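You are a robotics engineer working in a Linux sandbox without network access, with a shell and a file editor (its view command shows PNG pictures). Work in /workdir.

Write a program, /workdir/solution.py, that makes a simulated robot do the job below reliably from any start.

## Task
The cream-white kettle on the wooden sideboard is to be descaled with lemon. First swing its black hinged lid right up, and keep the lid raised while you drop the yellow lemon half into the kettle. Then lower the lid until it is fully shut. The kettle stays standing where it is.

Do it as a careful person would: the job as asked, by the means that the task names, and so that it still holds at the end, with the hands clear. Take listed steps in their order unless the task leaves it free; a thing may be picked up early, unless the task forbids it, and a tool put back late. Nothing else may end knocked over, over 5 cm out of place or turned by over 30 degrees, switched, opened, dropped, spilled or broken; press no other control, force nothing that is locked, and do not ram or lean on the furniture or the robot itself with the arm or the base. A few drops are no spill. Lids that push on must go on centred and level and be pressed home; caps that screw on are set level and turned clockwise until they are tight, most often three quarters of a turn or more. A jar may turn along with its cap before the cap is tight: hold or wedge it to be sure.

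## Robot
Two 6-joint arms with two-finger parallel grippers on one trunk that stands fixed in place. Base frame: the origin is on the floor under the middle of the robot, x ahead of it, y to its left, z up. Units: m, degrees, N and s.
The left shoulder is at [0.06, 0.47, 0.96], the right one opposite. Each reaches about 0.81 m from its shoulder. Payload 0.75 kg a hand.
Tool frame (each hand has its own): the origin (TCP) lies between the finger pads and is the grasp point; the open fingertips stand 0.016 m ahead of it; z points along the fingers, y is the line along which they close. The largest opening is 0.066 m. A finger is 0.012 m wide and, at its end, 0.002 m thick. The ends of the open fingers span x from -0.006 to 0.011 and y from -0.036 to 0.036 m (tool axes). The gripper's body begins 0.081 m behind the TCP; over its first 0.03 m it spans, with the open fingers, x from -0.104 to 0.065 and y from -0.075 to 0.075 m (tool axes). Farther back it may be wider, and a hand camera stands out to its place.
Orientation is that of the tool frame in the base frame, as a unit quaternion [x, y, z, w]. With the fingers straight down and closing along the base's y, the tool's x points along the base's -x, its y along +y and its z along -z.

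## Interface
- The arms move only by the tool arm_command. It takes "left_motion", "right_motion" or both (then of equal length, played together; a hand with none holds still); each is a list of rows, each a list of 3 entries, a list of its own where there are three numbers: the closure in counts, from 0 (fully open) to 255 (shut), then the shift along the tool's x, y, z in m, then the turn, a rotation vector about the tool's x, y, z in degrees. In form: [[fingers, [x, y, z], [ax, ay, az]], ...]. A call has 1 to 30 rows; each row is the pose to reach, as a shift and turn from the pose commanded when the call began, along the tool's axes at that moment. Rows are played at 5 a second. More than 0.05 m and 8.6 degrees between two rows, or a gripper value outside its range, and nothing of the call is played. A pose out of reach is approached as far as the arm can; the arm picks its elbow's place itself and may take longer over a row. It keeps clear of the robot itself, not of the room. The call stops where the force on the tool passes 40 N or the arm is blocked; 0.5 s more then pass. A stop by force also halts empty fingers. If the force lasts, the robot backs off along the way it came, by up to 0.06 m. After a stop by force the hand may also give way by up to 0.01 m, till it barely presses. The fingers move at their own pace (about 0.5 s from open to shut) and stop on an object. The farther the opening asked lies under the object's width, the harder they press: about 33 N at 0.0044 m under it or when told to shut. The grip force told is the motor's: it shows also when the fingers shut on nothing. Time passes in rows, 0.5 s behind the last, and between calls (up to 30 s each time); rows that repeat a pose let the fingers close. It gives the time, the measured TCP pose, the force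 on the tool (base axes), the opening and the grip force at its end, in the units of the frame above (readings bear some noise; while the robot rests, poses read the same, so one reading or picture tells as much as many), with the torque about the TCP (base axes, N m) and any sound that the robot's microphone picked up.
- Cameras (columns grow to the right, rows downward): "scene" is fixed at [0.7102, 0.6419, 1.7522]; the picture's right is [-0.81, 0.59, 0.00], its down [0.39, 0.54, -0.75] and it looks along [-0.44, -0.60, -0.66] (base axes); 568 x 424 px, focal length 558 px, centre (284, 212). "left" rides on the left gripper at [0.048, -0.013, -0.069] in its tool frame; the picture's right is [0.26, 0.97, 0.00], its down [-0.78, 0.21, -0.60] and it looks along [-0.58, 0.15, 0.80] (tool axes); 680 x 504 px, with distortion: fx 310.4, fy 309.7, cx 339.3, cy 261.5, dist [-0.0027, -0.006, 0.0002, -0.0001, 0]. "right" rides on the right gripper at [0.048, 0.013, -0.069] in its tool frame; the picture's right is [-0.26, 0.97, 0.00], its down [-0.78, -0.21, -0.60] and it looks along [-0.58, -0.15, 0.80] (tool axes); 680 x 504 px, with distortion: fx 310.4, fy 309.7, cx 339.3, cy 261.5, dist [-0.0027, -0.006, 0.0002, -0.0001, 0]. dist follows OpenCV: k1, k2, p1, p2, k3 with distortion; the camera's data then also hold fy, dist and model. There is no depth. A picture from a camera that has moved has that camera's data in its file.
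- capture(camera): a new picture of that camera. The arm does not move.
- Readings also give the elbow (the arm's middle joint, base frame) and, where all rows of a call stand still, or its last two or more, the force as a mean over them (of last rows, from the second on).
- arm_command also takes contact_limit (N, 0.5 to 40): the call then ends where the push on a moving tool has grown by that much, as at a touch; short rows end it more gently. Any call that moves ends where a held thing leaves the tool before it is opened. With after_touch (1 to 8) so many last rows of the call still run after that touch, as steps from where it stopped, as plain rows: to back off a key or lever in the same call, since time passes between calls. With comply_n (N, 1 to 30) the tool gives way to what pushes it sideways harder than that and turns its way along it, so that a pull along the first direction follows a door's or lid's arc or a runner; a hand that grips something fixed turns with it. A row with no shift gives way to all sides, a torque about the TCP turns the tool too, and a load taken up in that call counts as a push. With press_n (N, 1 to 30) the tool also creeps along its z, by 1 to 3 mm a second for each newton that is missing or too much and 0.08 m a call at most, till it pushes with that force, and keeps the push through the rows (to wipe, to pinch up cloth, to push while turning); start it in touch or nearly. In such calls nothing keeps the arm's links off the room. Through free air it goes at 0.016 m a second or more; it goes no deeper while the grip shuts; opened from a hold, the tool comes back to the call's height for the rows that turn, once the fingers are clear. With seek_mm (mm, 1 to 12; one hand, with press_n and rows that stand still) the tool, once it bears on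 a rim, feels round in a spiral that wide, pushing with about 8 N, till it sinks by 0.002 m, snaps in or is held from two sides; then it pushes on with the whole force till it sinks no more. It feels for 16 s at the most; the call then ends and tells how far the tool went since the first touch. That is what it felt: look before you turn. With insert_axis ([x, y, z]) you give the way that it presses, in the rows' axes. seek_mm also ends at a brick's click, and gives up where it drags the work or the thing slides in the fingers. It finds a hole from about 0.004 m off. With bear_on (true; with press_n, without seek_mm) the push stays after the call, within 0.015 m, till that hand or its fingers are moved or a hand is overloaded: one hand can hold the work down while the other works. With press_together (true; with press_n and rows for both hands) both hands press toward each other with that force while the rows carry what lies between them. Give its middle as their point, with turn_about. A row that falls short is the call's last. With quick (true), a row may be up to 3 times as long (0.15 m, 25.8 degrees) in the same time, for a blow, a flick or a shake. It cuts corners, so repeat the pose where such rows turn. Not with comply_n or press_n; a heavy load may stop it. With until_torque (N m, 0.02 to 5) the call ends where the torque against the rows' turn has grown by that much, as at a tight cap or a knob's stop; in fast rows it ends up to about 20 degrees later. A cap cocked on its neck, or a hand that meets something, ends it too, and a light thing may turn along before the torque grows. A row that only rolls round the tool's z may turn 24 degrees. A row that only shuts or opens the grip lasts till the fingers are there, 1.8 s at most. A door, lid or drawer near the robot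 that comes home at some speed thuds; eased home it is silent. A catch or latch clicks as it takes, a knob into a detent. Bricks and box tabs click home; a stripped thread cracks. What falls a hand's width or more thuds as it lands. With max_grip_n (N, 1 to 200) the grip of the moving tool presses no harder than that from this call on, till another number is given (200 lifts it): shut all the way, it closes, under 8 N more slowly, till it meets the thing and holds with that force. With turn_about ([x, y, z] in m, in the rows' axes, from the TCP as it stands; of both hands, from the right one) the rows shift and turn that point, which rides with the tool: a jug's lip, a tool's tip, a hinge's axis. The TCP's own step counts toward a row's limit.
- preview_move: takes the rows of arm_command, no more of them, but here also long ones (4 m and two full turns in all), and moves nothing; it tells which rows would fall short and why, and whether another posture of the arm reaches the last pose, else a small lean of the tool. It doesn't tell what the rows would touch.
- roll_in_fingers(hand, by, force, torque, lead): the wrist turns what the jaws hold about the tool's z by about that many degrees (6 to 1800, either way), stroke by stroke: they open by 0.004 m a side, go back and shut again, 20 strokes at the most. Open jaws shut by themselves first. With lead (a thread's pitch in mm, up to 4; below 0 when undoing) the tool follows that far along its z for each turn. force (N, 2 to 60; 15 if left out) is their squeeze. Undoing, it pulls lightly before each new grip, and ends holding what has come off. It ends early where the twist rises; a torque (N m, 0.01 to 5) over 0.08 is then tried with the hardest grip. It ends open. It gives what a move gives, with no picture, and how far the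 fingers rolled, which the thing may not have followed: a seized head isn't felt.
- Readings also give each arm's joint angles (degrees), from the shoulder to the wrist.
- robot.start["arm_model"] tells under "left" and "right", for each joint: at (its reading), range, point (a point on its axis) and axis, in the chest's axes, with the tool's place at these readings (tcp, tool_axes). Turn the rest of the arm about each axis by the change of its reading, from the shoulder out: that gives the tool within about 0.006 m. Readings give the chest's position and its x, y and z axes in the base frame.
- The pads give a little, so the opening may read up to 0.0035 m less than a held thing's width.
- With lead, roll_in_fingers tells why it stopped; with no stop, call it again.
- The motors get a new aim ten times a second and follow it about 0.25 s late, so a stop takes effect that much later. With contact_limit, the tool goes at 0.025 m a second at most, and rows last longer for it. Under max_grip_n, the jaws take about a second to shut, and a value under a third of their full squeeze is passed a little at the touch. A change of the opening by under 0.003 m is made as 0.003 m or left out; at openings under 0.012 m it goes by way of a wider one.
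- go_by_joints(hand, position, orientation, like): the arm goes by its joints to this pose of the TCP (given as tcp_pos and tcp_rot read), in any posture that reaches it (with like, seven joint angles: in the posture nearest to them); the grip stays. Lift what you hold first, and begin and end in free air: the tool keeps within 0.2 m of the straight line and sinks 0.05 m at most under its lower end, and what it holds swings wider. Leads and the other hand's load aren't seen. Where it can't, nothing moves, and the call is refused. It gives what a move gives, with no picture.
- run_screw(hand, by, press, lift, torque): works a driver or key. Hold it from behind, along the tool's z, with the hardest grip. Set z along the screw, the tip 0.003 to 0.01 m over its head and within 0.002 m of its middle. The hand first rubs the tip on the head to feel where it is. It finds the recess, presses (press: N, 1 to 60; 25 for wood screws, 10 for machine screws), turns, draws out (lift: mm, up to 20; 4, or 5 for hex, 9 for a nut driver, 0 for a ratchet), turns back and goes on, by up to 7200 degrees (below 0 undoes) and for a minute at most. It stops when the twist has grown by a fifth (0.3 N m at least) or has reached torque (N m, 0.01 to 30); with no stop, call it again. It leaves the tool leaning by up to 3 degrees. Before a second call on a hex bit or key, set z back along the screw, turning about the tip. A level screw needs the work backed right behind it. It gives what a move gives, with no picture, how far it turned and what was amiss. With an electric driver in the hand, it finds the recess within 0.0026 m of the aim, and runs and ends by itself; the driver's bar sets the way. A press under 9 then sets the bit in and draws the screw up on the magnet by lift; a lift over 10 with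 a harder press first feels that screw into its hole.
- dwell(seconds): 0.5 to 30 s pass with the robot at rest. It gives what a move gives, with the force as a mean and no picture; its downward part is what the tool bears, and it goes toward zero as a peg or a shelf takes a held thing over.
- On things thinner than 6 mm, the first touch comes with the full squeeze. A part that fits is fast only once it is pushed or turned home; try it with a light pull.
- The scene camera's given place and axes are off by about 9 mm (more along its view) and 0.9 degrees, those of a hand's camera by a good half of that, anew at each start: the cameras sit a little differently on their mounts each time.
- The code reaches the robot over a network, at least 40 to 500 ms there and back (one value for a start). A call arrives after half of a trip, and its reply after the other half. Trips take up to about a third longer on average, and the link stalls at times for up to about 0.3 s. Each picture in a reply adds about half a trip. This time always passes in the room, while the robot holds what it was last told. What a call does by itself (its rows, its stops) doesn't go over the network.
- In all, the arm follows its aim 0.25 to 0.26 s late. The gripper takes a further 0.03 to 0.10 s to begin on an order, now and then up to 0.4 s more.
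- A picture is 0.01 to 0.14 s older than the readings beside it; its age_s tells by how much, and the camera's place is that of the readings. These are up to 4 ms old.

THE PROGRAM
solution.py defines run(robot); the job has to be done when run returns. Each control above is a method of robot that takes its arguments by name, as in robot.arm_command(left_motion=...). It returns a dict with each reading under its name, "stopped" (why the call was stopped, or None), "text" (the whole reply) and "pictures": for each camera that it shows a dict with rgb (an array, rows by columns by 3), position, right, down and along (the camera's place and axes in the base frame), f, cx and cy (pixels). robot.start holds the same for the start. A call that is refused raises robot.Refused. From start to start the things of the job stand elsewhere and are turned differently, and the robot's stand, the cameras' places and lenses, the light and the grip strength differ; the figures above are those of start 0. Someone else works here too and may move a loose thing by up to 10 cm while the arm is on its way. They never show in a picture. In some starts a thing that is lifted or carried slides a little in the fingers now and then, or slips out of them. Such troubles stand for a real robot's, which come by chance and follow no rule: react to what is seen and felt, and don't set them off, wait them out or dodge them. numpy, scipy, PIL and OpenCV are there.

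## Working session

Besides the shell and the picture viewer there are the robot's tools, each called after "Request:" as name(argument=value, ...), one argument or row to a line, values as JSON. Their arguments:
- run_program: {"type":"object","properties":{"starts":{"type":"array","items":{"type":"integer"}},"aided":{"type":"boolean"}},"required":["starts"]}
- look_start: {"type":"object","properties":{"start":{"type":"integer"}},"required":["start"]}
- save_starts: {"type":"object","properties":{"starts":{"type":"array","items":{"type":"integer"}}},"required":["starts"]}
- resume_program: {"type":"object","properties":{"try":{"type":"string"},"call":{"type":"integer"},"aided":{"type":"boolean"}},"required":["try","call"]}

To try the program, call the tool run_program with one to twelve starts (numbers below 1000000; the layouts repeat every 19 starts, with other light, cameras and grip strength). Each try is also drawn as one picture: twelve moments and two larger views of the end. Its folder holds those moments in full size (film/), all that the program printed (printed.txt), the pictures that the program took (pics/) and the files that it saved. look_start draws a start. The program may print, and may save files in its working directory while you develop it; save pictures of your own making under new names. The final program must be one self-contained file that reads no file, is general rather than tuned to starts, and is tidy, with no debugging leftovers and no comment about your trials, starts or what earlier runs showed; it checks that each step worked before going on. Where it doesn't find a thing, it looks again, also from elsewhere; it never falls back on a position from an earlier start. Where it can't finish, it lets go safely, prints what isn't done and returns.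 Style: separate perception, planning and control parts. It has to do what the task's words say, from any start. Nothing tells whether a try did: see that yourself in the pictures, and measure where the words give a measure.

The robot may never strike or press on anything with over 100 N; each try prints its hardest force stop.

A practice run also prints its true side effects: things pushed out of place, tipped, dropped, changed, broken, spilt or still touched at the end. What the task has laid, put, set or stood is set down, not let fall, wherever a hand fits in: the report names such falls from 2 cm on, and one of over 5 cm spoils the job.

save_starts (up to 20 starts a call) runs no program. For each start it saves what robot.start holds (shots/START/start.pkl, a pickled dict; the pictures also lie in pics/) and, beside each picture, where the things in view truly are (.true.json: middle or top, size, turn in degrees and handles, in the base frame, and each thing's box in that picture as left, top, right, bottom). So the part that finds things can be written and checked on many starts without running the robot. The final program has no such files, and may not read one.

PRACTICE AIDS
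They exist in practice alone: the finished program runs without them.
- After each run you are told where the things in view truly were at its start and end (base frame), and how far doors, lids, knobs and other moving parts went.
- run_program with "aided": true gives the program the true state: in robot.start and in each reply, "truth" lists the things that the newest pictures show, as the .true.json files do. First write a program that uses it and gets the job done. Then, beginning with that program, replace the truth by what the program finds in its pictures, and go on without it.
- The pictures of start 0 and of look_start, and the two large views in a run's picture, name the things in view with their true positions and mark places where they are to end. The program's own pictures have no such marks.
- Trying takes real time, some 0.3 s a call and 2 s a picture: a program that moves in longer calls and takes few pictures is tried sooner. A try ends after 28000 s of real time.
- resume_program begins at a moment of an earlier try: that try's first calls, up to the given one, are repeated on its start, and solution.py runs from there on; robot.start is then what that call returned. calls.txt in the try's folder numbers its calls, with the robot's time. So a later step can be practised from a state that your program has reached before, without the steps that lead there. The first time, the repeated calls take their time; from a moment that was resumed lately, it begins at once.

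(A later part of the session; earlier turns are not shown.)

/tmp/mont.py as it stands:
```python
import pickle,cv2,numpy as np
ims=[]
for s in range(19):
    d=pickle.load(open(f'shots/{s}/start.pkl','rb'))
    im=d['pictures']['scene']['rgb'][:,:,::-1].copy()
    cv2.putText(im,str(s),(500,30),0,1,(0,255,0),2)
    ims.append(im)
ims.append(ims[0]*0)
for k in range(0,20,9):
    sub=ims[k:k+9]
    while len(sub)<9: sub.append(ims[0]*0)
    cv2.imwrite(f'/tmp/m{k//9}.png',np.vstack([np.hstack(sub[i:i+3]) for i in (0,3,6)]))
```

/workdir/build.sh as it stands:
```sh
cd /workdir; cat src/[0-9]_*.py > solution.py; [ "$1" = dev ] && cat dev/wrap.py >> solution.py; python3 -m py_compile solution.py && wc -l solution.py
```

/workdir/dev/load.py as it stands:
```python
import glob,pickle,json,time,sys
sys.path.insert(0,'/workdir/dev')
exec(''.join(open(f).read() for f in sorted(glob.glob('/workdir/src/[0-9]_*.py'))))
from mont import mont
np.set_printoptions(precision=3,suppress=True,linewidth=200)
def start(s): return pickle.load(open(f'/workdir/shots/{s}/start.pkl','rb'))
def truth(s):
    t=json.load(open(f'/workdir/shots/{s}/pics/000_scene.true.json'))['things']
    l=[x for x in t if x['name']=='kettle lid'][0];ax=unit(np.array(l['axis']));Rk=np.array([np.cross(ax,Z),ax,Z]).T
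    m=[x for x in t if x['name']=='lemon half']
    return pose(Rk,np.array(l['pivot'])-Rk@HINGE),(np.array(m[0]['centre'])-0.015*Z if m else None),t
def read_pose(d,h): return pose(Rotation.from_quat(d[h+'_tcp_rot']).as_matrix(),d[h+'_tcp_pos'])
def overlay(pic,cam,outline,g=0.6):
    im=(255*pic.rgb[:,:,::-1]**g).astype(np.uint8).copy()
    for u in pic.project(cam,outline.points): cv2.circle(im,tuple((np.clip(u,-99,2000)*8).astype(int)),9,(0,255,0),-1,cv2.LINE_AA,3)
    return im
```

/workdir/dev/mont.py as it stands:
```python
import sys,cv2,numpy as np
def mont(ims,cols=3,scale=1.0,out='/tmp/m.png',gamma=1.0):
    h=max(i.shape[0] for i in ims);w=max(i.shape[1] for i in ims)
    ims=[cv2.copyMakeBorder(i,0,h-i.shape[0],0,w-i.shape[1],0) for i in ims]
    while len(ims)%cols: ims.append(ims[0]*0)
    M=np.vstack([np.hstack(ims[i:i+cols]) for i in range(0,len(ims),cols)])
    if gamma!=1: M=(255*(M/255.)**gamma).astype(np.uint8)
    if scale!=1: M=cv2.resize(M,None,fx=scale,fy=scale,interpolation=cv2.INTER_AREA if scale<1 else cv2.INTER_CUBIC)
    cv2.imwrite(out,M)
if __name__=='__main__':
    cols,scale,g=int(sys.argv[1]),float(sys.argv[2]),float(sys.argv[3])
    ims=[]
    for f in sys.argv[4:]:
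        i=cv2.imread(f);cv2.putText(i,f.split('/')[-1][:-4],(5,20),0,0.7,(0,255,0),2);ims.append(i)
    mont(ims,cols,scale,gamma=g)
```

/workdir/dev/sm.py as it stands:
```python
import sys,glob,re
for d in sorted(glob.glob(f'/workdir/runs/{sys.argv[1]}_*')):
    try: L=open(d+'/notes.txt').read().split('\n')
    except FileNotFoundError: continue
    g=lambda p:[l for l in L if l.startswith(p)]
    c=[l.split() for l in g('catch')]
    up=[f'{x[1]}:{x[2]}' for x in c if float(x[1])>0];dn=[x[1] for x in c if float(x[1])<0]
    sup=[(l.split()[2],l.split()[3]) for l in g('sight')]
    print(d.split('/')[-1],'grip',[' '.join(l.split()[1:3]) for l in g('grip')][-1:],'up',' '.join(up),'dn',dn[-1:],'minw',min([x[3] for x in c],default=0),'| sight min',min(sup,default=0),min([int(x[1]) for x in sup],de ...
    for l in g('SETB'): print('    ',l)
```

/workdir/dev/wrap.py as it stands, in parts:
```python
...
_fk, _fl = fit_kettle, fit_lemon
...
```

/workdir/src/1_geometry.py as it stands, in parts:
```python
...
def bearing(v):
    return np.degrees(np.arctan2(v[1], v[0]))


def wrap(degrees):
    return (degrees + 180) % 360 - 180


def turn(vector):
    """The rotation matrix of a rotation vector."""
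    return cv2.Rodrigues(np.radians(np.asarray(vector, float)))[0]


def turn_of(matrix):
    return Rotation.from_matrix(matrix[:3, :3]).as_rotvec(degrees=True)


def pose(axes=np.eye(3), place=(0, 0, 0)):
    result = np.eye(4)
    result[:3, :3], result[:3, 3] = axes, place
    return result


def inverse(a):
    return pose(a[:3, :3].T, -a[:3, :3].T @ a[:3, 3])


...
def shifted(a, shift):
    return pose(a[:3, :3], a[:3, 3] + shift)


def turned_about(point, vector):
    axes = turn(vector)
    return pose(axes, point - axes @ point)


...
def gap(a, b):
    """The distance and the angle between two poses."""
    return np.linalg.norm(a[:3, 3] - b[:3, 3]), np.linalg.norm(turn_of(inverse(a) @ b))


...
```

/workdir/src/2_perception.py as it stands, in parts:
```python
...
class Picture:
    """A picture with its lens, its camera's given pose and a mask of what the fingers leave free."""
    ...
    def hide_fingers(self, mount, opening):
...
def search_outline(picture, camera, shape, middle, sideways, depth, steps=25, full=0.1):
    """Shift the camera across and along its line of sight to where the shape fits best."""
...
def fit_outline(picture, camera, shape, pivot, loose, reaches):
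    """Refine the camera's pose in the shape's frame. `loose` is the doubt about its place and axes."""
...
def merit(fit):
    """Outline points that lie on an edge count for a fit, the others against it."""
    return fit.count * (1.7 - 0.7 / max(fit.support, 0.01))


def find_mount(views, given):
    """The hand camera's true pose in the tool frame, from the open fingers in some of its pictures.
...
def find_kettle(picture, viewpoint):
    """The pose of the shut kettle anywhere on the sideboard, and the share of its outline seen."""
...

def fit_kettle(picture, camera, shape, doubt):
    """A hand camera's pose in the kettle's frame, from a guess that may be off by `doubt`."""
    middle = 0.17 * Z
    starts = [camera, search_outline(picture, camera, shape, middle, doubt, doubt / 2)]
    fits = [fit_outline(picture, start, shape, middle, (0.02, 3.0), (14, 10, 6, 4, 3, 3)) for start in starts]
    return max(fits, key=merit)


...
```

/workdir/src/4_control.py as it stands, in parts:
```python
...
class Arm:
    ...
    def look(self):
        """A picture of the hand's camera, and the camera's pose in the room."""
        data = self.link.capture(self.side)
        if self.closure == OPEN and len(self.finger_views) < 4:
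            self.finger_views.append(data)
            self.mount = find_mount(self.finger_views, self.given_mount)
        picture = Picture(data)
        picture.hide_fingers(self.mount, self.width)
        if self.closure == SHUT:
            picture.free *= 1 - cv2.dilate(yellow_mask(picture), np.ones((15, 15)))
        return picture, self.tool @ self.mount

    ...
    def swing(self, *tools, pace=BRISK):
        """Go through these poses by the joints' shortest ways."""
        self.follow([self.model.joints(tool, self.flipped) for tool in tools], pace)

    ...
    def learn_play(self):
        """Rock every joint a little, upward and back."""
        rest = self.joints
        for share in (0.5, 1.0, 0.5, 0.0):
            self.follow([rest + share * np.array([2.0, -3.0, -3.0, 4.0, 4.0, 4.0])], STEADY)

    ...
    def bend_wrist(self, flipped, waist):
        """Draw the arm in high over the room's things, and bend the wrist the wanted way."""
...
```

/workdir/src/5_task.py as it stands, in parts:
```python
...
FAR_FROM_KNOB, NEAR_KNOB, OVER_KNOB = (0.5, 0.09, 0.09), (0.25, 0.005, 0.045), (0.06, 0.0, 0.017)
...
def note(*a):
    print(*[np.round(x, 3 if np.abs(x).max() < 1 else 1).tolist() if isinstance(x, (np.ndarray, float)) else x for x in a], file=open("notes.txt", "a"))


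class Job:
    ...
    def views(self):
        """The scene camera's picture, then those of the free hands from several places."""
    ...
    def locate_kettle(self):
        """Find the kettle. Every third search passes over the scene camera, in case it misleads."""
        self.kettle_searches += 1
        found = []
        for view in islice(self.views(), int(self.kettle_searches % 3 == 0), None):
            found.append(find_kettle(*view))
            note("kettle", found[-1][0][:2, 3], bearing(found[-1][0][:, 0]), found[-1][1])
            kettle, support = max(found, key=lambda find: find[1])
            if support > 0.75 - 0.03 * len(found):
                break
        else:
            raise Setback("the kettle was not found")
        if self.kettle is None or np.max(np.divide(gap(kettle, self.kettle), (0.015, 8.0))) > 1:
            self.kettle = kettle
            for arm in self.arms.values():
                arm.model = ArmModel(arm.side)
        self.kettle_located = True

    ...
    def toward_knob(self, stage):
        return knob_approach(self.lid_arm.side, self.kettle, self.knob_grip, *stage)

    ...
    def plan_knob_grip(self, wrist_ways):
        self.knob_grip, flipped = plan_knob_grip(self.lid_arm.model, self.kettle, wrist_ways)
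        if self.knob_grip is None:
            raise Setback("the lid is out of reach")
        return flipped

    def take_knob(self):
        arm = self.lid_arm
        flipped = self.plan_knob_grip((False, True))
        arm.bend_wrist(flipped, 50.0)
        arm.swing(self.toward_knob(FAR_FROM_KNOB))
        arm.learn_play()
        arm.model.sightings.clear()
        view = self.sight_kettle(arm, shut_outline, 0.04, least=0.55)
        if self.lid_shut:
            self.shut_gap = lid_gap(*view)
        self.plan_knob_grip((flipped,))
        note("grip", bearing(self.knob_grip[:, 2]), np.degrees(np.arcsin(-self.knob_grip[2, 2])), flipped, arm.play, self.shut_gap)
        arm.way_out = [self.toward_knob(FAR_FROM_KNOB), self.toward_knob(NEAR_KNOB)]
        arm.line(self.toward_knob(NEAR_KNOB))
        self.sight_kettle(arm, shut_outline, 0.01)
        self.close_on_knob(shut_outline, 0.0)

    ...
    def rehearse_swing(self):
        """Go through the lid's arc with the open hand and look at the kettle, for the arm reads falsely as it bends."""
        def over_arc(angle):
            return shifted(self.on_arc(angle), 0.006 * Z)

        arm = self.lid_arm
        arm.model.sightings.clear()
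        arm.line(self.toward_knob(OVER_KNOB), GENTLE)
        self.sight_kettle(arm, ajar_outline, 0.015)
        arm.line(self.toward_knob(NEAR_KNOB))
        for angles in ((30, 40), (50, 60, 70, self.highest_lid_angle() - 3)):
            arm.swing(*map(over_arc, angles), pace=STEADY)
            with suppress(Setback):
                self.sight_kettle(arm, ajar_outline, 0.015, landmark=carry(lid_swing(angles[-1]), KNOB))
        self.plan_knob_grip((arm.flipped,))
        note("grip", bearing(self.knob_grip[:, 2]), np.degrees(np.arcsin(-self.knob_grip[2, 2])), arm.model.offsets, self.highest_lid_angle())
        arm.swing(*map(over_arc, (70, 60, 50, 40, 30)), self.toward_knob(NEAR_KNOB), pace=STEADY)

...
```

View /tmp/m.png

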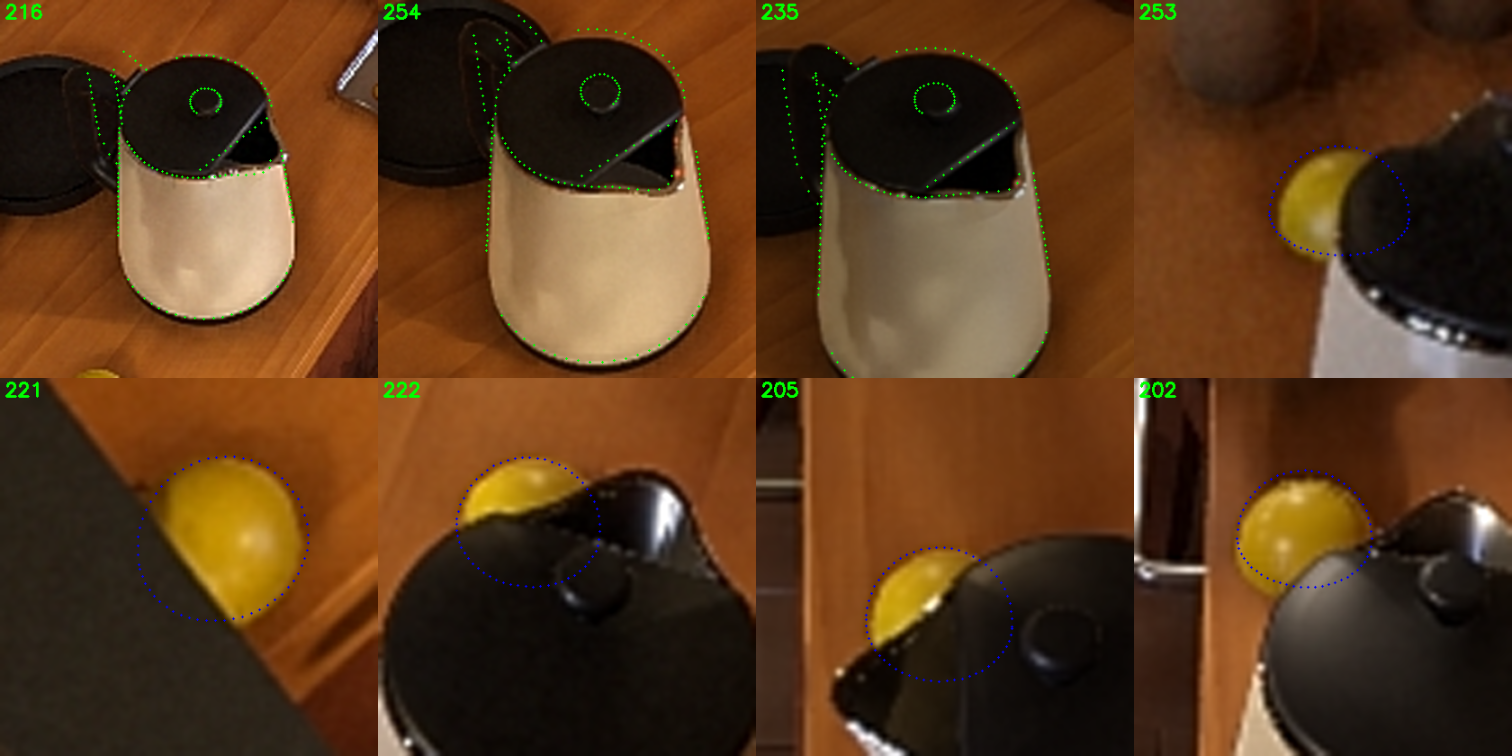

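```bash
cd /workdir && cat > dev/ty.py <<'E'
from load import *
from multiprocessing import Pool
cv2.setNumThreads(1)
def one(f):
    log=pickle.load(open(f,'rb'));s=int(f.split('start')[1].split('/')[0]);K,_,_=truth(s%19)
    r=[r for n,k,r in log if n=='capture' and k['camera']=='right'][0]
    d=r['pictures']['right'];T=read_pose(r,'right');st=log[0][2]
    mount=find_mount([st['pictures']['right'],d],inverse(read_pose(st,'right'))@Picture(st['pictures']['right']).pose)
    pic=Picture(d);pic.hide_fingers(mount,0.066)
    cam=inverse(K)@T@mount
    ref=fit_kettle(pic,cam,shut_outline,0.04);out='%d ref %.2f yaw %.1f:'%(s,ref.support,turn_of(ref.camera@inverse(cam))[2])
    for yaw in (-25,-15,-8,8,15,25):
        g=fit_kettle(pic,shifted(turned_about(Z,yaw*Z)@cam,[0.015,-0.015,0]),shut_outline,0.04)
        out+='  %.2f/%.0f'%(g.support,gap(g.camera,ref.camera)[1])
    return out
if __name__=='__main__':
    with Pool(2) as p: print('\n'.join(p.map(one,sorted(glob.glob('/workdir/runs/01[567]_*/log.pkl')))))
E
time OMP_NUM_THREADS=1 python3 dev/ty.py
```

```text
multiprocessing.pool.RemoteTraceback: 
"""
Traceback (most recent call last):
  File "/workdir/dev/ty.py", line 7, in one
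    d=r['pictures']['right'];T=read_pose(r,'right');st=log[0][2]
                               ~~~~~~~~~^^^^^^^^^^^
  File "/workdir/dev/load.py", line 12, in read_pose
    def read_pose(d,h): return pose(Rotation.from_quat(d[h+'_tcp_rot']).as_matrix(),d[h+'_tcp_pos'])
                                                       ~^^^^^^^^^^^^^^
KeyError: 'right_tcp_rot'
"""

The above exception was the direct cause of the following exception:

Traceback (most recent call last):
  File "/workdir/dev/ty.py", line 17, in <module>
    with Pool(2) as p: print('\n'.join(p.map(one,sorted(glob.glob('/workdir/runs/01[567]_*/log.pkl')))))
                                       ~~~~~^^^^^^^^^^^^^^^^^^^^^^^^^^^^^^^^^^^^^^^^^^^^^^^^^^^^^^^^^^
KeyError: 'right_tcp_rot'

real	0m0.645s
user	0m0.492s
sys	0m0.222s
```

```bash
cd /workdir && python3 - <<'E'
s=open('dev/ty.py').read()
s=s.replace("""    r=[r for n,k,r in log if n=='capture' and k['camera']=='right'][0]
    d=r['pictures']['right'];T=read_pose(r,'right');st=log[0][2]""","""    i=[i for i,(n,k,r) in enumerate(log) if n=='capture' and k['camera']=='right'][0]
    d=log[i][2]['pictures']['right'];T=read_pose(log[i-1][2],'right');st=log[0][2]""")
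open('dev/ty.py','w').write(s)
E
time OMP_NUM_THREADS=1 python3 dev/ty.py
```

```text
1 ref 0.83 yaw 4.2:  0.74/22  0.33/20  0.82/6  0.83/0  0.58/17  0.59/17
19 ref 0.80 yaw -1.9:  0.51/14  0.55/11  0.81/0  0.81/0  0.52/17  0.54/22
22 ref 0.78 yaw 1.6:  0.69/25  0.76/13  0.78/5  0.80/0  0.66/11  0.60/23
26 ref 0.76 yaw -0.2:  0.46/21  0.53/11  0.76/0  0.76/0  0.53/17  0.57/24
36 ref 0.68 yaw 0.6:  0.33/27  0.38/12  0.51/4  0.60/3  0.45/15  0.31/25
11 ref 0.82 yaw -0.1:  0.51/17  0.75/5  0.81/4  0.84/1  0.73/14  0.61/21
19 ref 0.81 yaw -2.0:  0.50/14  0.54/11  0.82/0  0.81/0  0.54/17  0.53/24
2 ref 0.86 yaw -0.3:  0.69/11  0.68/11  0.87/0  0.85/0  0.79/8  0.60/21
4 ref 0.79 yaw -2.2:  0.55/18  0.64/11  0.80/0  0.78/0  0.61/17  0.63/17
5 ref 0.73 yaw 0.2:  0.61/21  0.62/10  0.74/0  0.71/0  0.58/9  0.50/23
6 ref 0.70 yaw -2.5:  0.52/19  0.61/5  0.70/0  0.56/7  0.35/22  0.34/29
8 ref 0.76 yaw -0.8:  0.35/18  0.60/11  0.76/0  0.34/14  0.64/17  0.67/25
9 ref 0.78 yaw -2.9:  0.48/14  0.50/11  0.79/0  0.78/0  0.52/14  0.49/26
real	0m17.945s
user	0m31.361s
sys	0m1.515s
```

```bash
cd /workdir && cat > dev/ty2.py <<'E'
from load import *
from multiprocessing import Pool
cv2.setNumThreads(1)
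def one(f):
    log=pickle.load(open(f,'rb'));s=int(f.split('start')[1].split('/')[0]);K,_,_=truth(s%19)
    i=[i for i,(n,k,r) in enumerate(log) if n=='capture' and k['camera']=='right'][0]
    d=log[i][2]['pictures']['right'];T=read_pose(log[i-1][2],'right');st=log[0][2]
    mount=find_mount([st['pictures']['right'],d],inverse(read_pose(st,'right'))@Picture(st['pictures']['right']).pose)
    pic=Picture(d);pic.hide_fingers(mount,0.066)
    cam=shifted(inverse(K)@T@mount,[0.015,-0.015,0]);t=time.time()
    ref=fit_kettle(pic,cam,shut_outline,0.04)
    F=[fit_kettle(pic,turned_about(Z,yaw*Z)@cam,shut_outline,0.04) for yaw in np.arange(5,360,10)]
    F=sorted(F,key=lambda f:-merit(f))
    return '%d ref %.2f m%.0f (%.0fs): '%(s,ref.support,merit(ref),time.time()-t)+'  '.join('m%.0f/%.2f/%.0f'%(merit(g),g.support,gap(g.camera,ref.camera)[1]) for g in F[:6])
if __name__=='__main__':
    with Pool(2) as p: print('\n'.join(p.map(one,sorted(glob.glob('/workdir/runs/01[567]_*/log.pkl')))))
E
time OMP_NUM_THREADS=1 python3 dev/ty2.py
```

```text
1 ref 0.83 m104 (10s): m108/0.85/0  m104/0.83/0  m59/0.73/22  m40/0.57/17  m37/0.56/17  m33/0.57/178
19 ref 0.80 m134 (10s): m136/0.81/0  m134/0.80/0  m49/0.55/11  m40/0.55/45  m37/0.54/63  m36/0.54/48
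22 ref 0.76 m51 (10s): m51/0.76/0  m49/0.75/0  m47/0.78/13  m43/0.67/10  m40/0.67/164  m40/0.71/25
26 ref 0.77 m121 (10s): m119/0.76/0  m119/0.76/0  m61/0.63/84  m53/0.60/163  m53/0.61/123  m52/0.59/171
36 ref 0.58 m36 (10s): m55/0.68/1  m22/0.52/4  m20/0.50/62  m20/0.50/14  m16/0.49/139  m16/0.48/165
11 ref 0.82 m70 (9s): m72/0.83/0  m66/0.80/3  m63/0.77/8  m53/0.71/14  m50/0.63/11  m43/0.60/155
19 ref 0.81 m137 (10s): m137/0.81/0  m136/0.81/0  m47/0.58/44  m45/0.54/11  m43/0.54/17  m37/0.54/49
2 ref 0.86 m91 (9s): m93/0.87/0  m93/0.87/0  m79/0.80/8  m69/0.68/11  m52/0.61/14  m49/0.61/154
4 ref 0.79 m126 (10s): m126/0.79/0  m125/0.79/0  m77/0.64/11  m68/0.63/17  m67/0.67/35  m65/0.61/17
5 ref 0.73 m80 (9s): m80/0.73/0  m75/0.71/0  m53/0.63/11  m46/0.58/8  m45/0.60/21  m41/0.58/31
6 ref 0.70 m77 (10s): m79/0.71/0  m77/0.70/0  m55/0.61/12  m51/0.61/5  m50/0.59/172  m46/0.58/163
8 ref 0.76 m103 (9s): m103/0.76/0  m65/0.64/17  m64/0.63/17  m55/0.65/33  m55/0.61/134  m44/0.58/56
9 ref 0.79 m132 (9s): m134/0.80/0  m132/0.79/0  m130/0.79/0  m43/0.60/126  m42/0.59/71  m41/0.59/133
real	1m11.263s
user	2m7.931s
sys	0m4.594s
```

```bash
cd /workdir && python3 - <<'E'
def rep(a,b):
    global s
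    assert s.count(a)==1,(a,s.count(a))
    s=s.replace(a,b)
p='src/2_perception.py'
s=open(p).read()
rep('''def fit_kettle(picture, camera, shape, doubt):
    """A hand camera's pose in the kettle's frame, from a guess that may be off by `doubt`."""
    middle = 0.17 * Z
    starts = [camera, search_outline(picture, camera, shape, middle, doubt, doubt / 2)]
    fits = [fit_outline(picture, start, shape, middle, (0.02, 3.0), (14, 10, 6, 4, 3, 3)) for start in starts]
    return max(fits, key=merit)
''','''def fit_kettle(picture, camera, shape, doubt, turns=(0, -6, 6)):
    """A hand camera's pose in the kettle's frame, from a guess that may be off by `doubt` and by one of the turns."""
    middle = 0.17 * Z
    starts = [camera] + [search_outline(picture, pose(turn(yaw * Z)) @ camera, shape, middle, doubt, doubt / 2)
                         for yaw in turns]
    fits = [fit_outline(picture, start, shape, middle, (0.02, 3.0), (14, 10, 6, 4, 3, 3)) for start in starts]
    return max(fits, key=lambda fit: merit(fit) - min(15, gap(fit.camera, camera)[1]))
''')
open(p,'w').write(s)
p='src/5_task.py'
s=open(p).read()
rep('''        found = []
        for view in islice(self.views(), int(self.kettle_searches % 3 == 0), None):
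            found.append(find_kettle(*view))
            note("kettle", found[-1][0][:2, 3], bearing(found[-1][0][:, 0]), found[-1][1])
            kettle, support = max(found, key=lambda find: find[1])
            if support > 0.75 - 0.03 * len(found):
                break
''','''        for view in islice(self.views(), int(self.kettle_searches % 3 == 0), None):
            kettle, support = find_kettle(*view)
            note("kettle", kettle[:2, 3], bearing(kettle[:, 0]), support)
            if support > 0.6:
                break
''')
rep('''    def take_knob(self):
        arm = self.lid_arm
        flipped = self.plan_knob_grip((False, True))
        arm.bend_wrist(flipped, 50.0)
        arm.swing(self.toward_knob(FAR_FROM_KNOB))
        arm.learn_play()
''','''    def face_knob(self):
        """Bring the hand toward the knob, and anew if its camera shows the kettle turned otherwise than thought."""
        arm = self.lid_arm
        for _ in range(3):
            arm.bend_wrist(self.plan_knob_grip((False, True)), 50.0)
            arm.swing(self.toward_knob(FAR_FROM_KNOB))
            picture, camera = arm.look()
            fit = fit_kettle(picture, inverse(self.kettle) @ camera, shut_outline, 0.04, range(0, 360, 10))
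            twist = turn_of(camera @ inverse(self.kettle @ fit.camera))[2]
            note("twist", twist, fit.support, fit.count)
            if abs(twist) < 7 or fit.support < 0.6:
                return
            self.kettle = self.kettle @ pose(turn(twist * Z))

    def take_knob(self):
        arm = self.lid_arm
        self.face_knob()
        arm.learn_play()
''')
rep("        self.plan_knob_grip((flipped,))\n","        self.plan_knob_grip((arm.flipped,))\n")
rep("[2, 2])), flipped, arm.play","[2, 2])), arm.flipped, arm.play")
open(p,'w').write(s)
p='src/4_control.py'
s=open(p).read()
rep("len(self.finger_views) < 4","len(self.finger_views) < 5")
open(p,'w').write(s)
p='dev/wrap.py'
s=open(p).read()
rep("def fit_kettle(picture, camera, shape, doubt):\n    f = _fk(picture, camera, shape, doubt)","def fit_kettle(picture, camera, shape, *a):\n    f = _fk(picture, camera, shape, *a)")
open(p,'w').write(s)
p='dev/sm.py'
s=open(p).read()
rep("up=[f'{x[1]}:{x[2]}' for x in c if float(x[1])>0]","up=[f'{x[1]}:{x[2]}' for x in c if float(x[1])>0 and float(x[2])>4]")
rep("'grip',[' '","'kettle',[l.split()[-1] for l in g('kettle')],'twist',[l.split()[1] for l in g('twist')],'grip',[' '")
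open(p,'w').write(s)
E
sh build.sh dev; OMP_NUM_THREADS=1 python3 dev/ty.py
```

```text
1552 solution.py
1 ref 0.83 yaw 4.2:  0.77/17  0.82/6  0.83/0  0.84/0  0.82/0  0.59/17
19 ref 0.80 yaw -1.8:  0.54/11  0.80/0  0.81/0  0.81/0  0.81/0  0.54/22
22 ref 0.78 yaw 1.6:  0.76/16  0.76/13  0.78/5  0.80/0  0.79/0  0.60/23
26 ref 0.76 yaw -0.2:  0.52/11  0.76/0  0.76/0  0.76/0  0.53/17  0.57/24
36 ref 0.68 yaw 0.6:  0.36/31  0.38/12  0.67/1  0.60/3  0.45/15  0.53/17
11 ref 0.83 yaw 0.4:  0.54/27  0.81/4  0.81/4  0.84/0  0.73/14  0.73/15
19 ref 0.82 yaw -2.0:  0.54/11  0.82/0  0.82/0  0.81/0  0.81/0  0.54/17
2 ref 0.87 yaw -0.6:  0.69/11  0.87/0  0.87/0  0.86/0  0.86/1  0.68/16
4 ref 0.79 yaw -2.2:  0.63/11  0.80/0  0.80/0  0.78/0  0.78/0  0.63/17
5 ref 0.73 yaw 0.2:  0.61/21  0.74/0  0.74/0  0.73/0  0.71/0  0.55/15
6 ref 0.71 yaw -2.4:  0.52/19  0.74/0  0.70/0  0.56/7  0.57/8  0.48/23
8 ref 0.76 yaw -0.8:  0.59/11  0.76/0  0.76/0  0.76/0  0.64/17  0.67/25
9 ref 0.80 yaw -3.0:  0.50/11  0.79/0  0.79/0  0.78/0  0.78/0  0.51/21
```

Request:
run_program(
  starts=[216,222,200,221,204,205,206,208],
)

```text
start 216: the program ran to its end; ended at 336 s after 162 calls; force stops 0; side effects: none; picture: runs/023_start216/film.png
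truly, at the start (base frame, m): kettle lid middle [0.433, 0.064, 1.099], turned to -0.0 degrees (shut 0.0, open 82.0); lemon half middle [0.427, 0.239, 0.915], turned 103.0 degrees; kettle middle [0.461, 0.063, 0.998], turned 0.0 degrees; tea cup middle [0.4, 0.443, 0.944], turned 5.0 degrees; capsule knob middle [0.51, -0.46, 1.02], turned to -0.0 degrees (shut 0.0, open 360.0); tea cup middle [0.4, 0.563, 0.944], turned 0.0 degrees; toy capsule middle [0.563, -0.451, 1.182], turned -1.0 degrees; toy capsule middle [0.562, -0.514, 1.182], turned 2.0 degrees; toy capsule middle [0.562, -0.39, 1.182], turned 0.0 degrees; toy capsule middle [0.562, -0.327, 1.182], turned 7.0 degrees; tea cup middle [0.51, 0.493, 0.944], turned 0.0 degrees; beer ticket key middle [0.436, -0.755, 1.17], slid to -0.0 (shut 0.0, open 0.004); toy capsule middle [0.62, -0.45, 1.182], turned -3.0 degrees; toy capsule middle [0.62, -0.39, 1.182], turned -4.0 degrees; brass token middle [0.38, -0.26, 0.905], turned -160.0 degrees; green tea bottle cap middle [0.64, 0.52, 1.111], turned -90.0 degrees
truly, at the end (base frame, m): kettle lid middle [0.435, 0.061, 1.099], turned to -0.0 degrees (shut 0.0, open 82.0); kettle middle [0.463, 0.059, 0.998], turned -2.0 degrees; tea cup middle [0.4, 0.443, 0.944], turned 5.0 degrees; tea cup middle [0.4, 0.563, 0.944], turned 0.0 degrees
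truly, parts that move: kettle lid turns from 0 (shut) to 82 (open) degrees: -0 at the start, -0 to 81.4 on the way, -0 at the end; capsule knob turns from 0 (shut) to 360 (open) degrees: -0 at the start, -0 to -0 on the way, -0 at the end; beer ticket key slides from 0 (shut) to 4 (open) mm: -0 at the start, -0 to -0 on the way, -0 at the end; candle drawer slides from 0 (shut) to 320 (open) mm: 0 at the start, 0 to 0 on the way, 0 at the end; kettle switch turns from 0 (shut) to 14 (open) degrees: -0 at the start, -0 to -0 on the way, 0 at the end; guest stick drawer slides from 0 (shut) to 320 (open) mm: 0 at the start, 0 to 0 on the way, 0 at the end
Setback: the knob is not in the fingers.

start 222: the program ran to its end; ended at 196 s after 102 calls; force stops 0; side effects: none; picture: runs/023_start222/film.png
truly, at the start (base frame, m): kettle lid middle [0.442, 0.022, 1.099], turned to -0.0 degrees (shut 0.0, open 82.0); lemon half middle [0.386, 0.211, 0.915], turned -89.0 degrees; kettle middle [0.44, -0.006, 0.998], turned -93.0 degrees; tea cup middle [0.4, 0.445, 0.944], turned 5.0 degrees; capsule knob middle [0.51, -0.46, 1.02], turned to -0.0 degrees (shut 0.0, open 360.0); tea cup middle [0.4, 0.565, 0.944], turned 0.0 degrees; toy capsule middle [0.563, -0.451, 1.182], turned -1.0 degrees; toy capsule middle [0.562, -0.514, 1.182], turned 2.0 degrees; toy capsule middle [0.562, -0.39, 1.182], turned 0.0 degrees; tea cup middle [0.51, 0.495, 0.944], turned 0.0 degrees; beer ticket key middle [0.436, -0.755, 1.17], slid to -0.0 (shut 0.0, open 0.004); brass token middle [0.38, -0.26, 0.905], turned -160.0 degrees; green tea bottle cap middle [0.64, 0.52, 1.111], turned -90.0 degrees; brass token middle [0.38, -0.22, 0.905], turned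 73.0 degrees; token tray middle [0.38, -0.22, 0.906], turned 0.0 degrees; green tea bottle middle [0.64, 0.52, 1.009], turned -90.0 degrees
truly, at the end (base frame, m): kettle lid middle [0.445, 0.018, 1.099], turned to -0.0 degrees (shut 0.0, open 82.0); kettle middle [0.441, -0.009, 0.998], turned -96.0 degrees; tea cup middle [0.4, 0.445, 0.944], turned 5.0 degrees; toy capsule middle [0.563, -0.451, 1.182], turned -1.0 degrees; toy capsule middle [0.562, -0.514, 1.182], turned 2.0 degrees; toy capsule middle [0.562, -0.39, 1.182], turned 0.0 degrees; toy capsule middle [0.562, -0.327, 1.182], turned 7.0 degrees; tea cup middle [0.4, 0.565, 0.944], turned 0.0 degrees
truly, parts that move: kettle lid turns from 0 (shut) to 82 (open) degrees: -0 at the start, -0 to 82 on the way, -0 at the end; capsule knob turns from 0 (shut) to 360 (open) degrees: -0 at the start, -0 to -0 on the way, -0 at the end; beer ticket key slides from 0 (shut) to 4 (open) mm: -0 at the start, -0 to -0 on the way, -0 at the end; kettle switch turns from 0 (shut) to 14 (open) degrees: -0 at the start, -0 to -0 on the way, 0 at the end; guest stick drawer slides from 0 (shut) to 320 (open) mm: 0 at the start, 0 to 0 on the way, 0 at the end; candle drawer slides from 0 (shut) to 320 (open) mm: 0 at the start, 0 to 0 on the way, 0 at the end

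start 200: the program ran to its end; ended at 366 s after 175 calls; force stops 1, the hardest at 40 N; side effects: none; picture: runs/023_start200/film.png
truly, at the start (base frame, m): kettle lid middle [0.433, 0.066, 1.099], turned to -0.0 degrees (shut 0.0, open 82.0); lemon half middle [0.438, 0.265, 0.915], turned -82.0 degrees; kettle middle [0.461, 0.065, 0.998], turned 0.0 degrees; tea cup middle [0.4, 0.445, 0.944], turned 5.0 degrees; capsule knob middle [0.51, -0.46, 1.02], turned to -0.0 degrees (shut 0.0, open 360.0); tea cup middle [0.4, 0.565, 0.944], turned 0.0 degrees; toy capsule middle [0.563, -0.451, 1.182], turned -1.0 degrees; toy capsule middle [0.562, -0.514, 1.182], turned 2.0 degrees; toy capsule middle [0.562, -0.39, 1.182], turned 0.0 degrees; toy capsule middle [0.562, -0.327, 1.182], turned 7.0 degrees; tea cup middle [0.51, 0.495, 0.944], turned 0.0 degrees; beer ticket key middle [0.436, -0.755, 1.17], slid to -0.0 (shut 0.0, open 0.004); toy capsule middle [0.62, -0.45, 1.182], turned -3.0 degrees; toy capsule middle [0.621, -0.513, 1.182], turned 3.0 degrees; toy capsule middle [0.62, -0.39, 1.182], turned -4.0 degrees; brass token middle [0.38, -0.26, 0.905], turned -160.0 degrees
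truly, at the end (base frame, m): kettle lid middle [0.435, 0.064, 1.099], turned to -0.0 degrees (shut 0.0, open 82.0); kettle middle [0.463, 0.063, 0.998], turned -1.0 degrees; tea cup middle [0.4, 0.445, 0.944], turned 5.0 degrees; tea cup middle [0.4, 0.565, 0.944], turned 0.0 degrees
truly, parts that move: kettle lid turns from 0 (shut) to 82 (open) degrees: -0 at the start, -0 to 82 on the way, -0 at the end; capsule knob turns from 0 (shut) to 360 (open) degrees: -0 at the start, -0 to -0 on the way, -0 at the end; beer ticket key slides from 0 (shut) to 4 (open) mm: -0 at the start, -0 to -0 on the way, -0 at the end; candle drawer slides from 0 (shut) to 320 (open) mm: 0 at the start, 0 to 0 on the way, 0 at the end; kettle switch turns from 0 (shut) to 14 (open) degrees: -0 at the start, -0 to -0 on the way, 0 at the end; guest stick drawer slides from 0 (shut) to 320 (open) mm: 0 at the start, 0 to 0 on the way, 0 at the end
Setback: the knob is not in the fingers.
Setback: the lemon has moved.

start 221: the program ran to its end; ended at 254 s after 121 calls; force stops 0; side effects: none; picture: runs/023_start221/film.png
truly, at the start (base frame, m): kettle lid middle [0.377, 0.085, 1.099], turned to -0.0 degrees (shut 0.0, open 82.0); lemon half middle [0.342, 0.318, 0.915], turned 163.0 degrees; kettle middle [0.374, 0.057, 0.998], turned -96.0 degrees; tea cup middle [0.328, 0.45, 0.944], turned 5.0 degrees; tea cup middle [0.328, 0.57, 0.944], turned 0.0 degrees; capsule knob middle [0.51, -0.41, 1.02], turned to -0.0 degrees (shut 0.0, open 360.0); tea cup middle [0.438, 0.5, 0.944], turned 0.0 degrees; toy capsule middle [0.562, -0.464, 1.182], turned 2.0 degrees; beer ticket key middle [0.436, -0.705, 1.17], slid to -0.0 (shut 0.0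, open 0.004); toy capsule middle [0.563, -0.401, 1.182], turned -1.0 degrees; edamame ticket key middle [0.436, -0.705, 1.27], slid to -0.0 (shut 0.0, open 0.004); toy capsule middle [0.562, -0.34, 1.182], turned 0.0 degrees; toy capsule middle [0.621, -0.463, 1.182], turned 3.0 degrees; toy capsule middle [0.562, -0.277, 1.182], turned 7.0 degrees; toy capsule middle [0.62, -0.4, 1.182], turned -3.0 degrees; teapot lid middle [0.548, 0.296, 1.029], turned -90.0 degrees
truly, at the end (base frame, m): kettle lid middle [0.379, 0.083, 1.099], turned to -0.0 degrees (shut 0.0, open 82.0); kettle middle [0.376, 0.055, 0.998], turned -95.0 degrees; ramen ticket key middle [0.436, -0.705, 1.37], slid to -0.0 (shut 0.0, open 0.004); edamame ticket key middle [0.436, -0.705, 1.27], slid to -0.0 (shut 0.0, open 0.004); tea cup middle [0.328, 0.45, 0.944], turned 5.0 degrees; toy capsule middle [0.562, -0.464, 1.182], turned 2.0 degrees; tea cup middle [0.328, 0.57, 0.944], turned 0.0 degrees; gyoza ticket key middle [0.436, -0.835, 1.37], slid to -0.0 (shut 0.0, open 0.004); toy capsule middle [0.563, -0.401, 1.182], turned -1.0 degrees; toy capsule middle [0.562, -0.34, 1.182], turned 0.0 degrees; beer ticket key middle [0.436, -0.705, 1.17], slid to -0.0 (shut 0.0, open 0.004); tea cup middle [0.438, 0.5, 0.944], turned 0.0 degrees; toy capsule middle [0.621, -0.463, 1.182], turned 3.0 degrees; teapot lid middle [0.548, 0.296, 1.029], turned -90.0 degrees
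truly, parts that move: kettle lid turns from 0 (shut) to 82 (open) degrees: -0 at the start, -0 to 82 on the way, -0 at the end; capsule knob turns from 0 (shut) to 360 (open) degrees: -0 at the start, -0 to -0 on the way, -0 at the end; beer ticket key slides from 0 (shut) to 4 (open) mm: -0 at the start, -0 to -0 on the way, -0 at the end; edamame ticket key slides from 0 (shut) to 4 (open) mm: -0 at the start, -0 to -0 on the way, -0 at the end; kettle switch turns from 0 (shut) to 14 (open) degrees: -0 at the start, -0 to -0 on the way, 0 at the end; guest stick drawer slides from 0 (shut) to 320 (open) mm: 0 at the start, 0 to 0 on the way, 0 at the end; candle drawer slides from 0 (shut) to 320 (open) mm: 0 at the start, 0 to 0 on the way, 0 at the end; ramen ticket key slides from 0 (shut) to 4 (open) mm: -0 at the start, -0 to -0 on the way, -0 at the end
Setback: the lemon has moved.

start 204: the program ran to its end; ended at 239 s after 117 calls; force stops 0; side effects: none; picture: runs/023_start204/film.png
truly, at the start (base frame, m): kettle lid middle [0.361, 0.071, 1.099], turned to -0.0 degrees (shut 0.0, open 82.0); lemon half middle [0.361, 0.325, 0.915], turned 38.0 degrees; kettle middle [0.389, 0.07, 0.998], turned 0.0 degrees; tea cup middle [0.328, 0.45, 0.944], turned 5.0 degrees; tea cup middle [0.328, 0.57, 0.944], turned 0.0 degrees; capsule knob middle [0.51, -0.41, 1.02], turned to -0.0 degrees (shut 0.0, open 360.0); tea cup middle [0.438, 0.5, 0.944], turned 0.0 degrees; toy capsule middle [0.562, -0.464, 1.182], turned 2.0 degrees; toy capsule middle [0.563, -0.401, 1.182], turned -1.0 degrees; beer ticket key middle [0.436, -0.705, 1.17], slid to -0.0 (shut 0.0, open 0.004); toy capsule middle [0.562, -0.34, 1.182],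 turned 0.0 degrees; toy capsule middle [0.62, -0.4, 1.182], turned -3.0 degrees; teapot lid middle [0.548, 0.296, 1.029], turned -90.0 degrees; toy capsule middle [0.62, -0.34, 1.182], turned -4.0 degrees; green tea bottle cap middle [0.64, 0.57, 1.111], turned -90.0 degrees; teapot middle [0.548, 0.3, 0.959], turned -90.0 degrees
truly, at the end (base frame, m): kettle lid middle [0.365, 0.069, 1.099], turned to -0.0 degrees (shut 0.0, open 82.0); kettle middle [0.392, 0.067, 0.998], turned -3.0 degrees; tea cup middle [0.328, 0.45, 0.944], turned 5.0 degrees; tea cup middle [0.328, 0.57, 0.944], turned 0.0 degrees; tea cup middle [0.438, 0.5, 0.944], turned 0.0 degrees; teapot lid middle [0.548, 0.296, 1.029], turned -90.0 degrees
truly, parts that move: kettle lid turns from 0 (shut) to 82 (open) degrees: -0 at the start, -0 to 81.3 on the way, -0 at the end; capsule knob turns from 0 (shut) to 360 (open) degrees: -0 at the start, -0 to -0 on the way, -0 at the end; beer ticket key slides from 0 (shut) to 4 (open) mm: -0 at the start, -0 to -0 on the way, -0 at the end; candle drawer slides from 0 (shut) to 320 (open) mm: 0 at the start, 0 to 0 on the way, 0 at the end; kettle switch turns from 0 (shut) to 14 (open) degrees: -0 at the start, -0 to -0 on the way, 0 at the end; guest stick drawer slides from 0 (shut) to 320 (open) mm: 0 at the start, 0 to 0 on the way, 0 at the end

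start 205: the program ran to its end; ended at 242 s after 116 calls; force stops 0; side effects: none; picture: runs/023_start205/film.png
truly, at the start (base frame, m): kettle lid middle [0.388, 0.021, 1.099], turned to -0.0 degrees (shut 0.0, open 82.0); lemon half middle [0.354, 0.193, 0.915], turned -5.0 degrees; kettle middle [0.416, 0.02, 0.998], turned 0.0 degrees; tea cup middle [0.355, 0.52, 0.944], turned 0.0 degrees; tea cup middle [0.355, 0.4, 0.944], turned 5.0 degrees; capsule knob middle [0.51, -0.46, 1.02], turned to -0.0 degrees (shut 0.0, open 360.0); toy capsule middle [0.563, -0.451, 1.182], turned -1.0 degrees; toy capsule middle [0.562, -0.514, 1.182], turned 2.0 degrees; toy capsule middle [0.562, -0.39, 1.182], turned 0.0 degrees; tea cup middle [0.465, 0.45, 0.944], turned 0.0 degrees; toy capsule middle [0.562, -0.327, 1.182], turned 7.0 degrees; beer ticket key middle [0.436, -0.755, 1.17], slid to -0.0 (shut 0.0, open 0.004); toy capsule middle [0.62, -0.39, 1.182], turned -4.0 degrees; brass token middle [0.38, -0.26, 0.905], turned -160.0 degrees; green tea bottle cap middle [0.64, 0.52, 1.111], turned -90.0 degrees; toy capsule middle [0.622, -0.326, 1.182], turned -1.0 degrees
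truly, at the end (base frame, m): kettle lid middle [0.389, 0.019, 1.099], turned to -0.0 degrees (shut 0.0, open 82.0); kettle middle [0.417, 0.018, 0.998], turned -1.0 degrees; tea cup middle [0.355, 0.4, 0.944], turned 5.0 degrees; tea cup middle [0.355, 0.52, 0.944], turned 0.0 degrees; tea cup middle [0.465, 0.45, 0.944], turned 0.0 degrees
truly, parts that move: kettle lid turns from 0 (shut) to 82 (open) degrees: -0 at the start, -0 to 80.1 on the way, -0 at the end; capsule knob turns from 0 (shut) to 360 (open) degrees: -0 at the start, -0 to -0 on the way, -0 at the end; beer ticket key slides from 0 (shut) to 4 (open) mm: -0 at the start, -0 to -0 on the way, -0 at the end; kettle switch turns from 0 (shut) to 14 (open) degrees: -0 at the start, -0 to -0 on the way, 0 at the end; guest stick drawer slides from 0 (shut) to 320 (open) mm: 0 at the start, 0 to 0 on the way, 0 at the end; candle drawer slides from 0 (shut) to 320 (open) mm: 0 at the start, 0 to 0 on the way, 0 at the end

start 206: the program ran to its end; ended at 231 s after 117 calls; force stops 0; side effects: none; picture: runs/023_start206/film.png
truly, at the start (base frame, m): kettle lid middle [0.444, -0.002, 1.099], turned to -0.0 degrees (shut 0.0, open 82.0); lemon half middle [0.416, 0.28, 0.915], turned -178.0 degrees; kettle middle [0.472, -0.003, 0.998], turned -1.0 degrees; tea cup middle [0.45, 0.475, 0.944], turned 5.0 degrees; capsule knob middle [0.56, -0.46, 1.02], turned to -0.0 degrees (shut 0.0, open 360.0); tea cup middle [0.45, 0.595, 0.944], turned 0.0 degrees; toy capsule middle [0.613, -0.451, 1.182], turned -1.0 degrees; toy capsule middle [0.612, -0.39, 1.182], turned 0.0 degrees; beer ticket key middle [0.486, -0.755, 1.17], slid to -0.0 (shut 0.0, open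 0.004); toy capsule middle [0.612, -0.327, 1.182], turned 7.0 degrees; tea cup middle [0.56, 0.525, 0.944], turned 0.0 degrees; brass token middle [0.43, -0.22, 0.905], turned 73.0 degrees; toy capsule middle [0.67, -0.39, 1.182], turned -4.0 degrees; token tray middle [0.43, -0.22, 0.906], turned 0.0 degrees; green tea bottle cap middle [0.69, 0.52, 1.111], turned -90.0 degrees; toy capsule middle [0.672, -0.326, 1.182], turned -1.0 degrees
truly, at the end (base frame, m): kettle lid middle [0.446, -0.005, 1.099], turned to -0.0 degrees (shut 0.0, open 82.0); kettle middle [0.474, -0.007, 0.998], turned -3.0 degrees; tea cup middle [0.45, 0.475, 0.944], turned 5.0 degrees
truly, parts that move: kettle lid turns from 0 (shut) to 82 (open) degrees: -0 at the start, -0 to 82 on the way, -0 at the end; capsule knob turns from 0 (shut) to 360 (open) degrees: -0 at the start, -0 to -0 on the way, -0 at the end; beer ticket key slides from 0 (shut) to 4 (open) mm: -0 at the start, -0 to -0 on the way, -0 at the end; candle drawer slides from 0 (shut) to 320 (open) mm: 0 at the start, 0 to 0 on the way, 0 at the end; kettle switch turns from 0 (shut) to 14 (open) degrees: -0 at the start, -0 to -0 on the way, 0 at the end; guest stick drawer slides from 0 (shut) to 320 (open) mm: 0 at the start, 0 to 0 on the way, 0 at the end

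start 208: the program ran to its end; ended at 221 s after 108 calls; force stops 0; side effects: none; picture: runs/023_start208/film.png
truly, at the start (base frame, m): kettle lid middle [0.42, -0.002, 1.099], turned to -0.0 degrees (shut 0.0, open 82.0); lemon half middle [0.33, 0.171, 0.915], turned 141.0 degrees; kettle middle [0.419, -0.03, 0.998], turned -89.0 degrees; tea cup middle [0.4, 0.411, 0.944], turned 0.0 degrees; brass token middle [0.38, -0.46, 0.905], turned -160.0 degrees; brass token middle [0.38, -0.42, 0.905], turned 73.0 degrees; toy capsule middle [0.562, -0.527, 1.182], turned 7.0 degrees; token tray middle [0.38, -0.42, 0.906], turned 0.0 degrees; brass token middle [0.38, -0.38, 0.905], turned -92.0 degrees; toy capsule middle [0.562, -0.59, 1.182], turned 0.0 degrees; tea cup middle [0.4, 0.291, 0.944], turned 5.0 degrees; capsule knob middle [0.51, -0.66, 1.02], turned to -0.0 degrees (shut 0.0, open 360.0); toy capsule middle [0.563, -0.651, 1.182], turned -1.0 degrees; toy capsule middle [0.622, -0.526, 1.182], turned -1.0 degrees; tea cup middle [0.51, 0.341, 0.944], turned 0.0 degrees; toy capsule middle [0.62, -0.59, 1.182], turned -4.0 degrees
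truly, at the end (base frame, m): kettle lid middle [0.422, -0.007, 1.099], turned to -0.0 degrees (shut 0.0, open 82.0); kettle middle [0.42, -0.035, 0.998], turned -93.0 degrees; tea cup middle [0.4, 0.291, 0.944], turned 5.0 degrees; tea cup middle [0.4, 0.411, 0.944], turned 0.0 degrees; toy capsule middle [0.562, -0.527, 1.182], turned 7.0 degrees; toy capsule middle [0.562, -0.59, 1.182], turned 0.0 degrees; toy capsule middle [0.563, -0.651, 1.182], turned -1.0 degrees; toy capsule middle [0.622, -0.526, 1.182], turned -1.0 degrees; toy capsule middle [0.62, -0.59, 1.182], turned -4.0 degrees; toy capsule middle [0.562, -0.714, 1.182], turned 2.0 degrees
truly, parts that move: kettle lid turns from 0 (shut) to 82 (open) degrees: -0 at the start, -0 to 82 on the way, -0 at the end; capsule knob turns from 0 (shut) to 360 (open) degrees: -0 at the start, -0 to -0 on the way, -0 at the end; kettle switch turns from 0 (shut) to 14 (open) degrees: -0 at the start, -0 to -0 on the way, 0 at the end; candle drawer slides from 0 (shut) to 320 (open) mm: 0 at the start, 0 to 0 on the way, 0 at the end; guest stick drawer slides from 0 (shut) to 320 (open) mm: 0 at the start, 0 to 0 on the way, 0 at the end
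```

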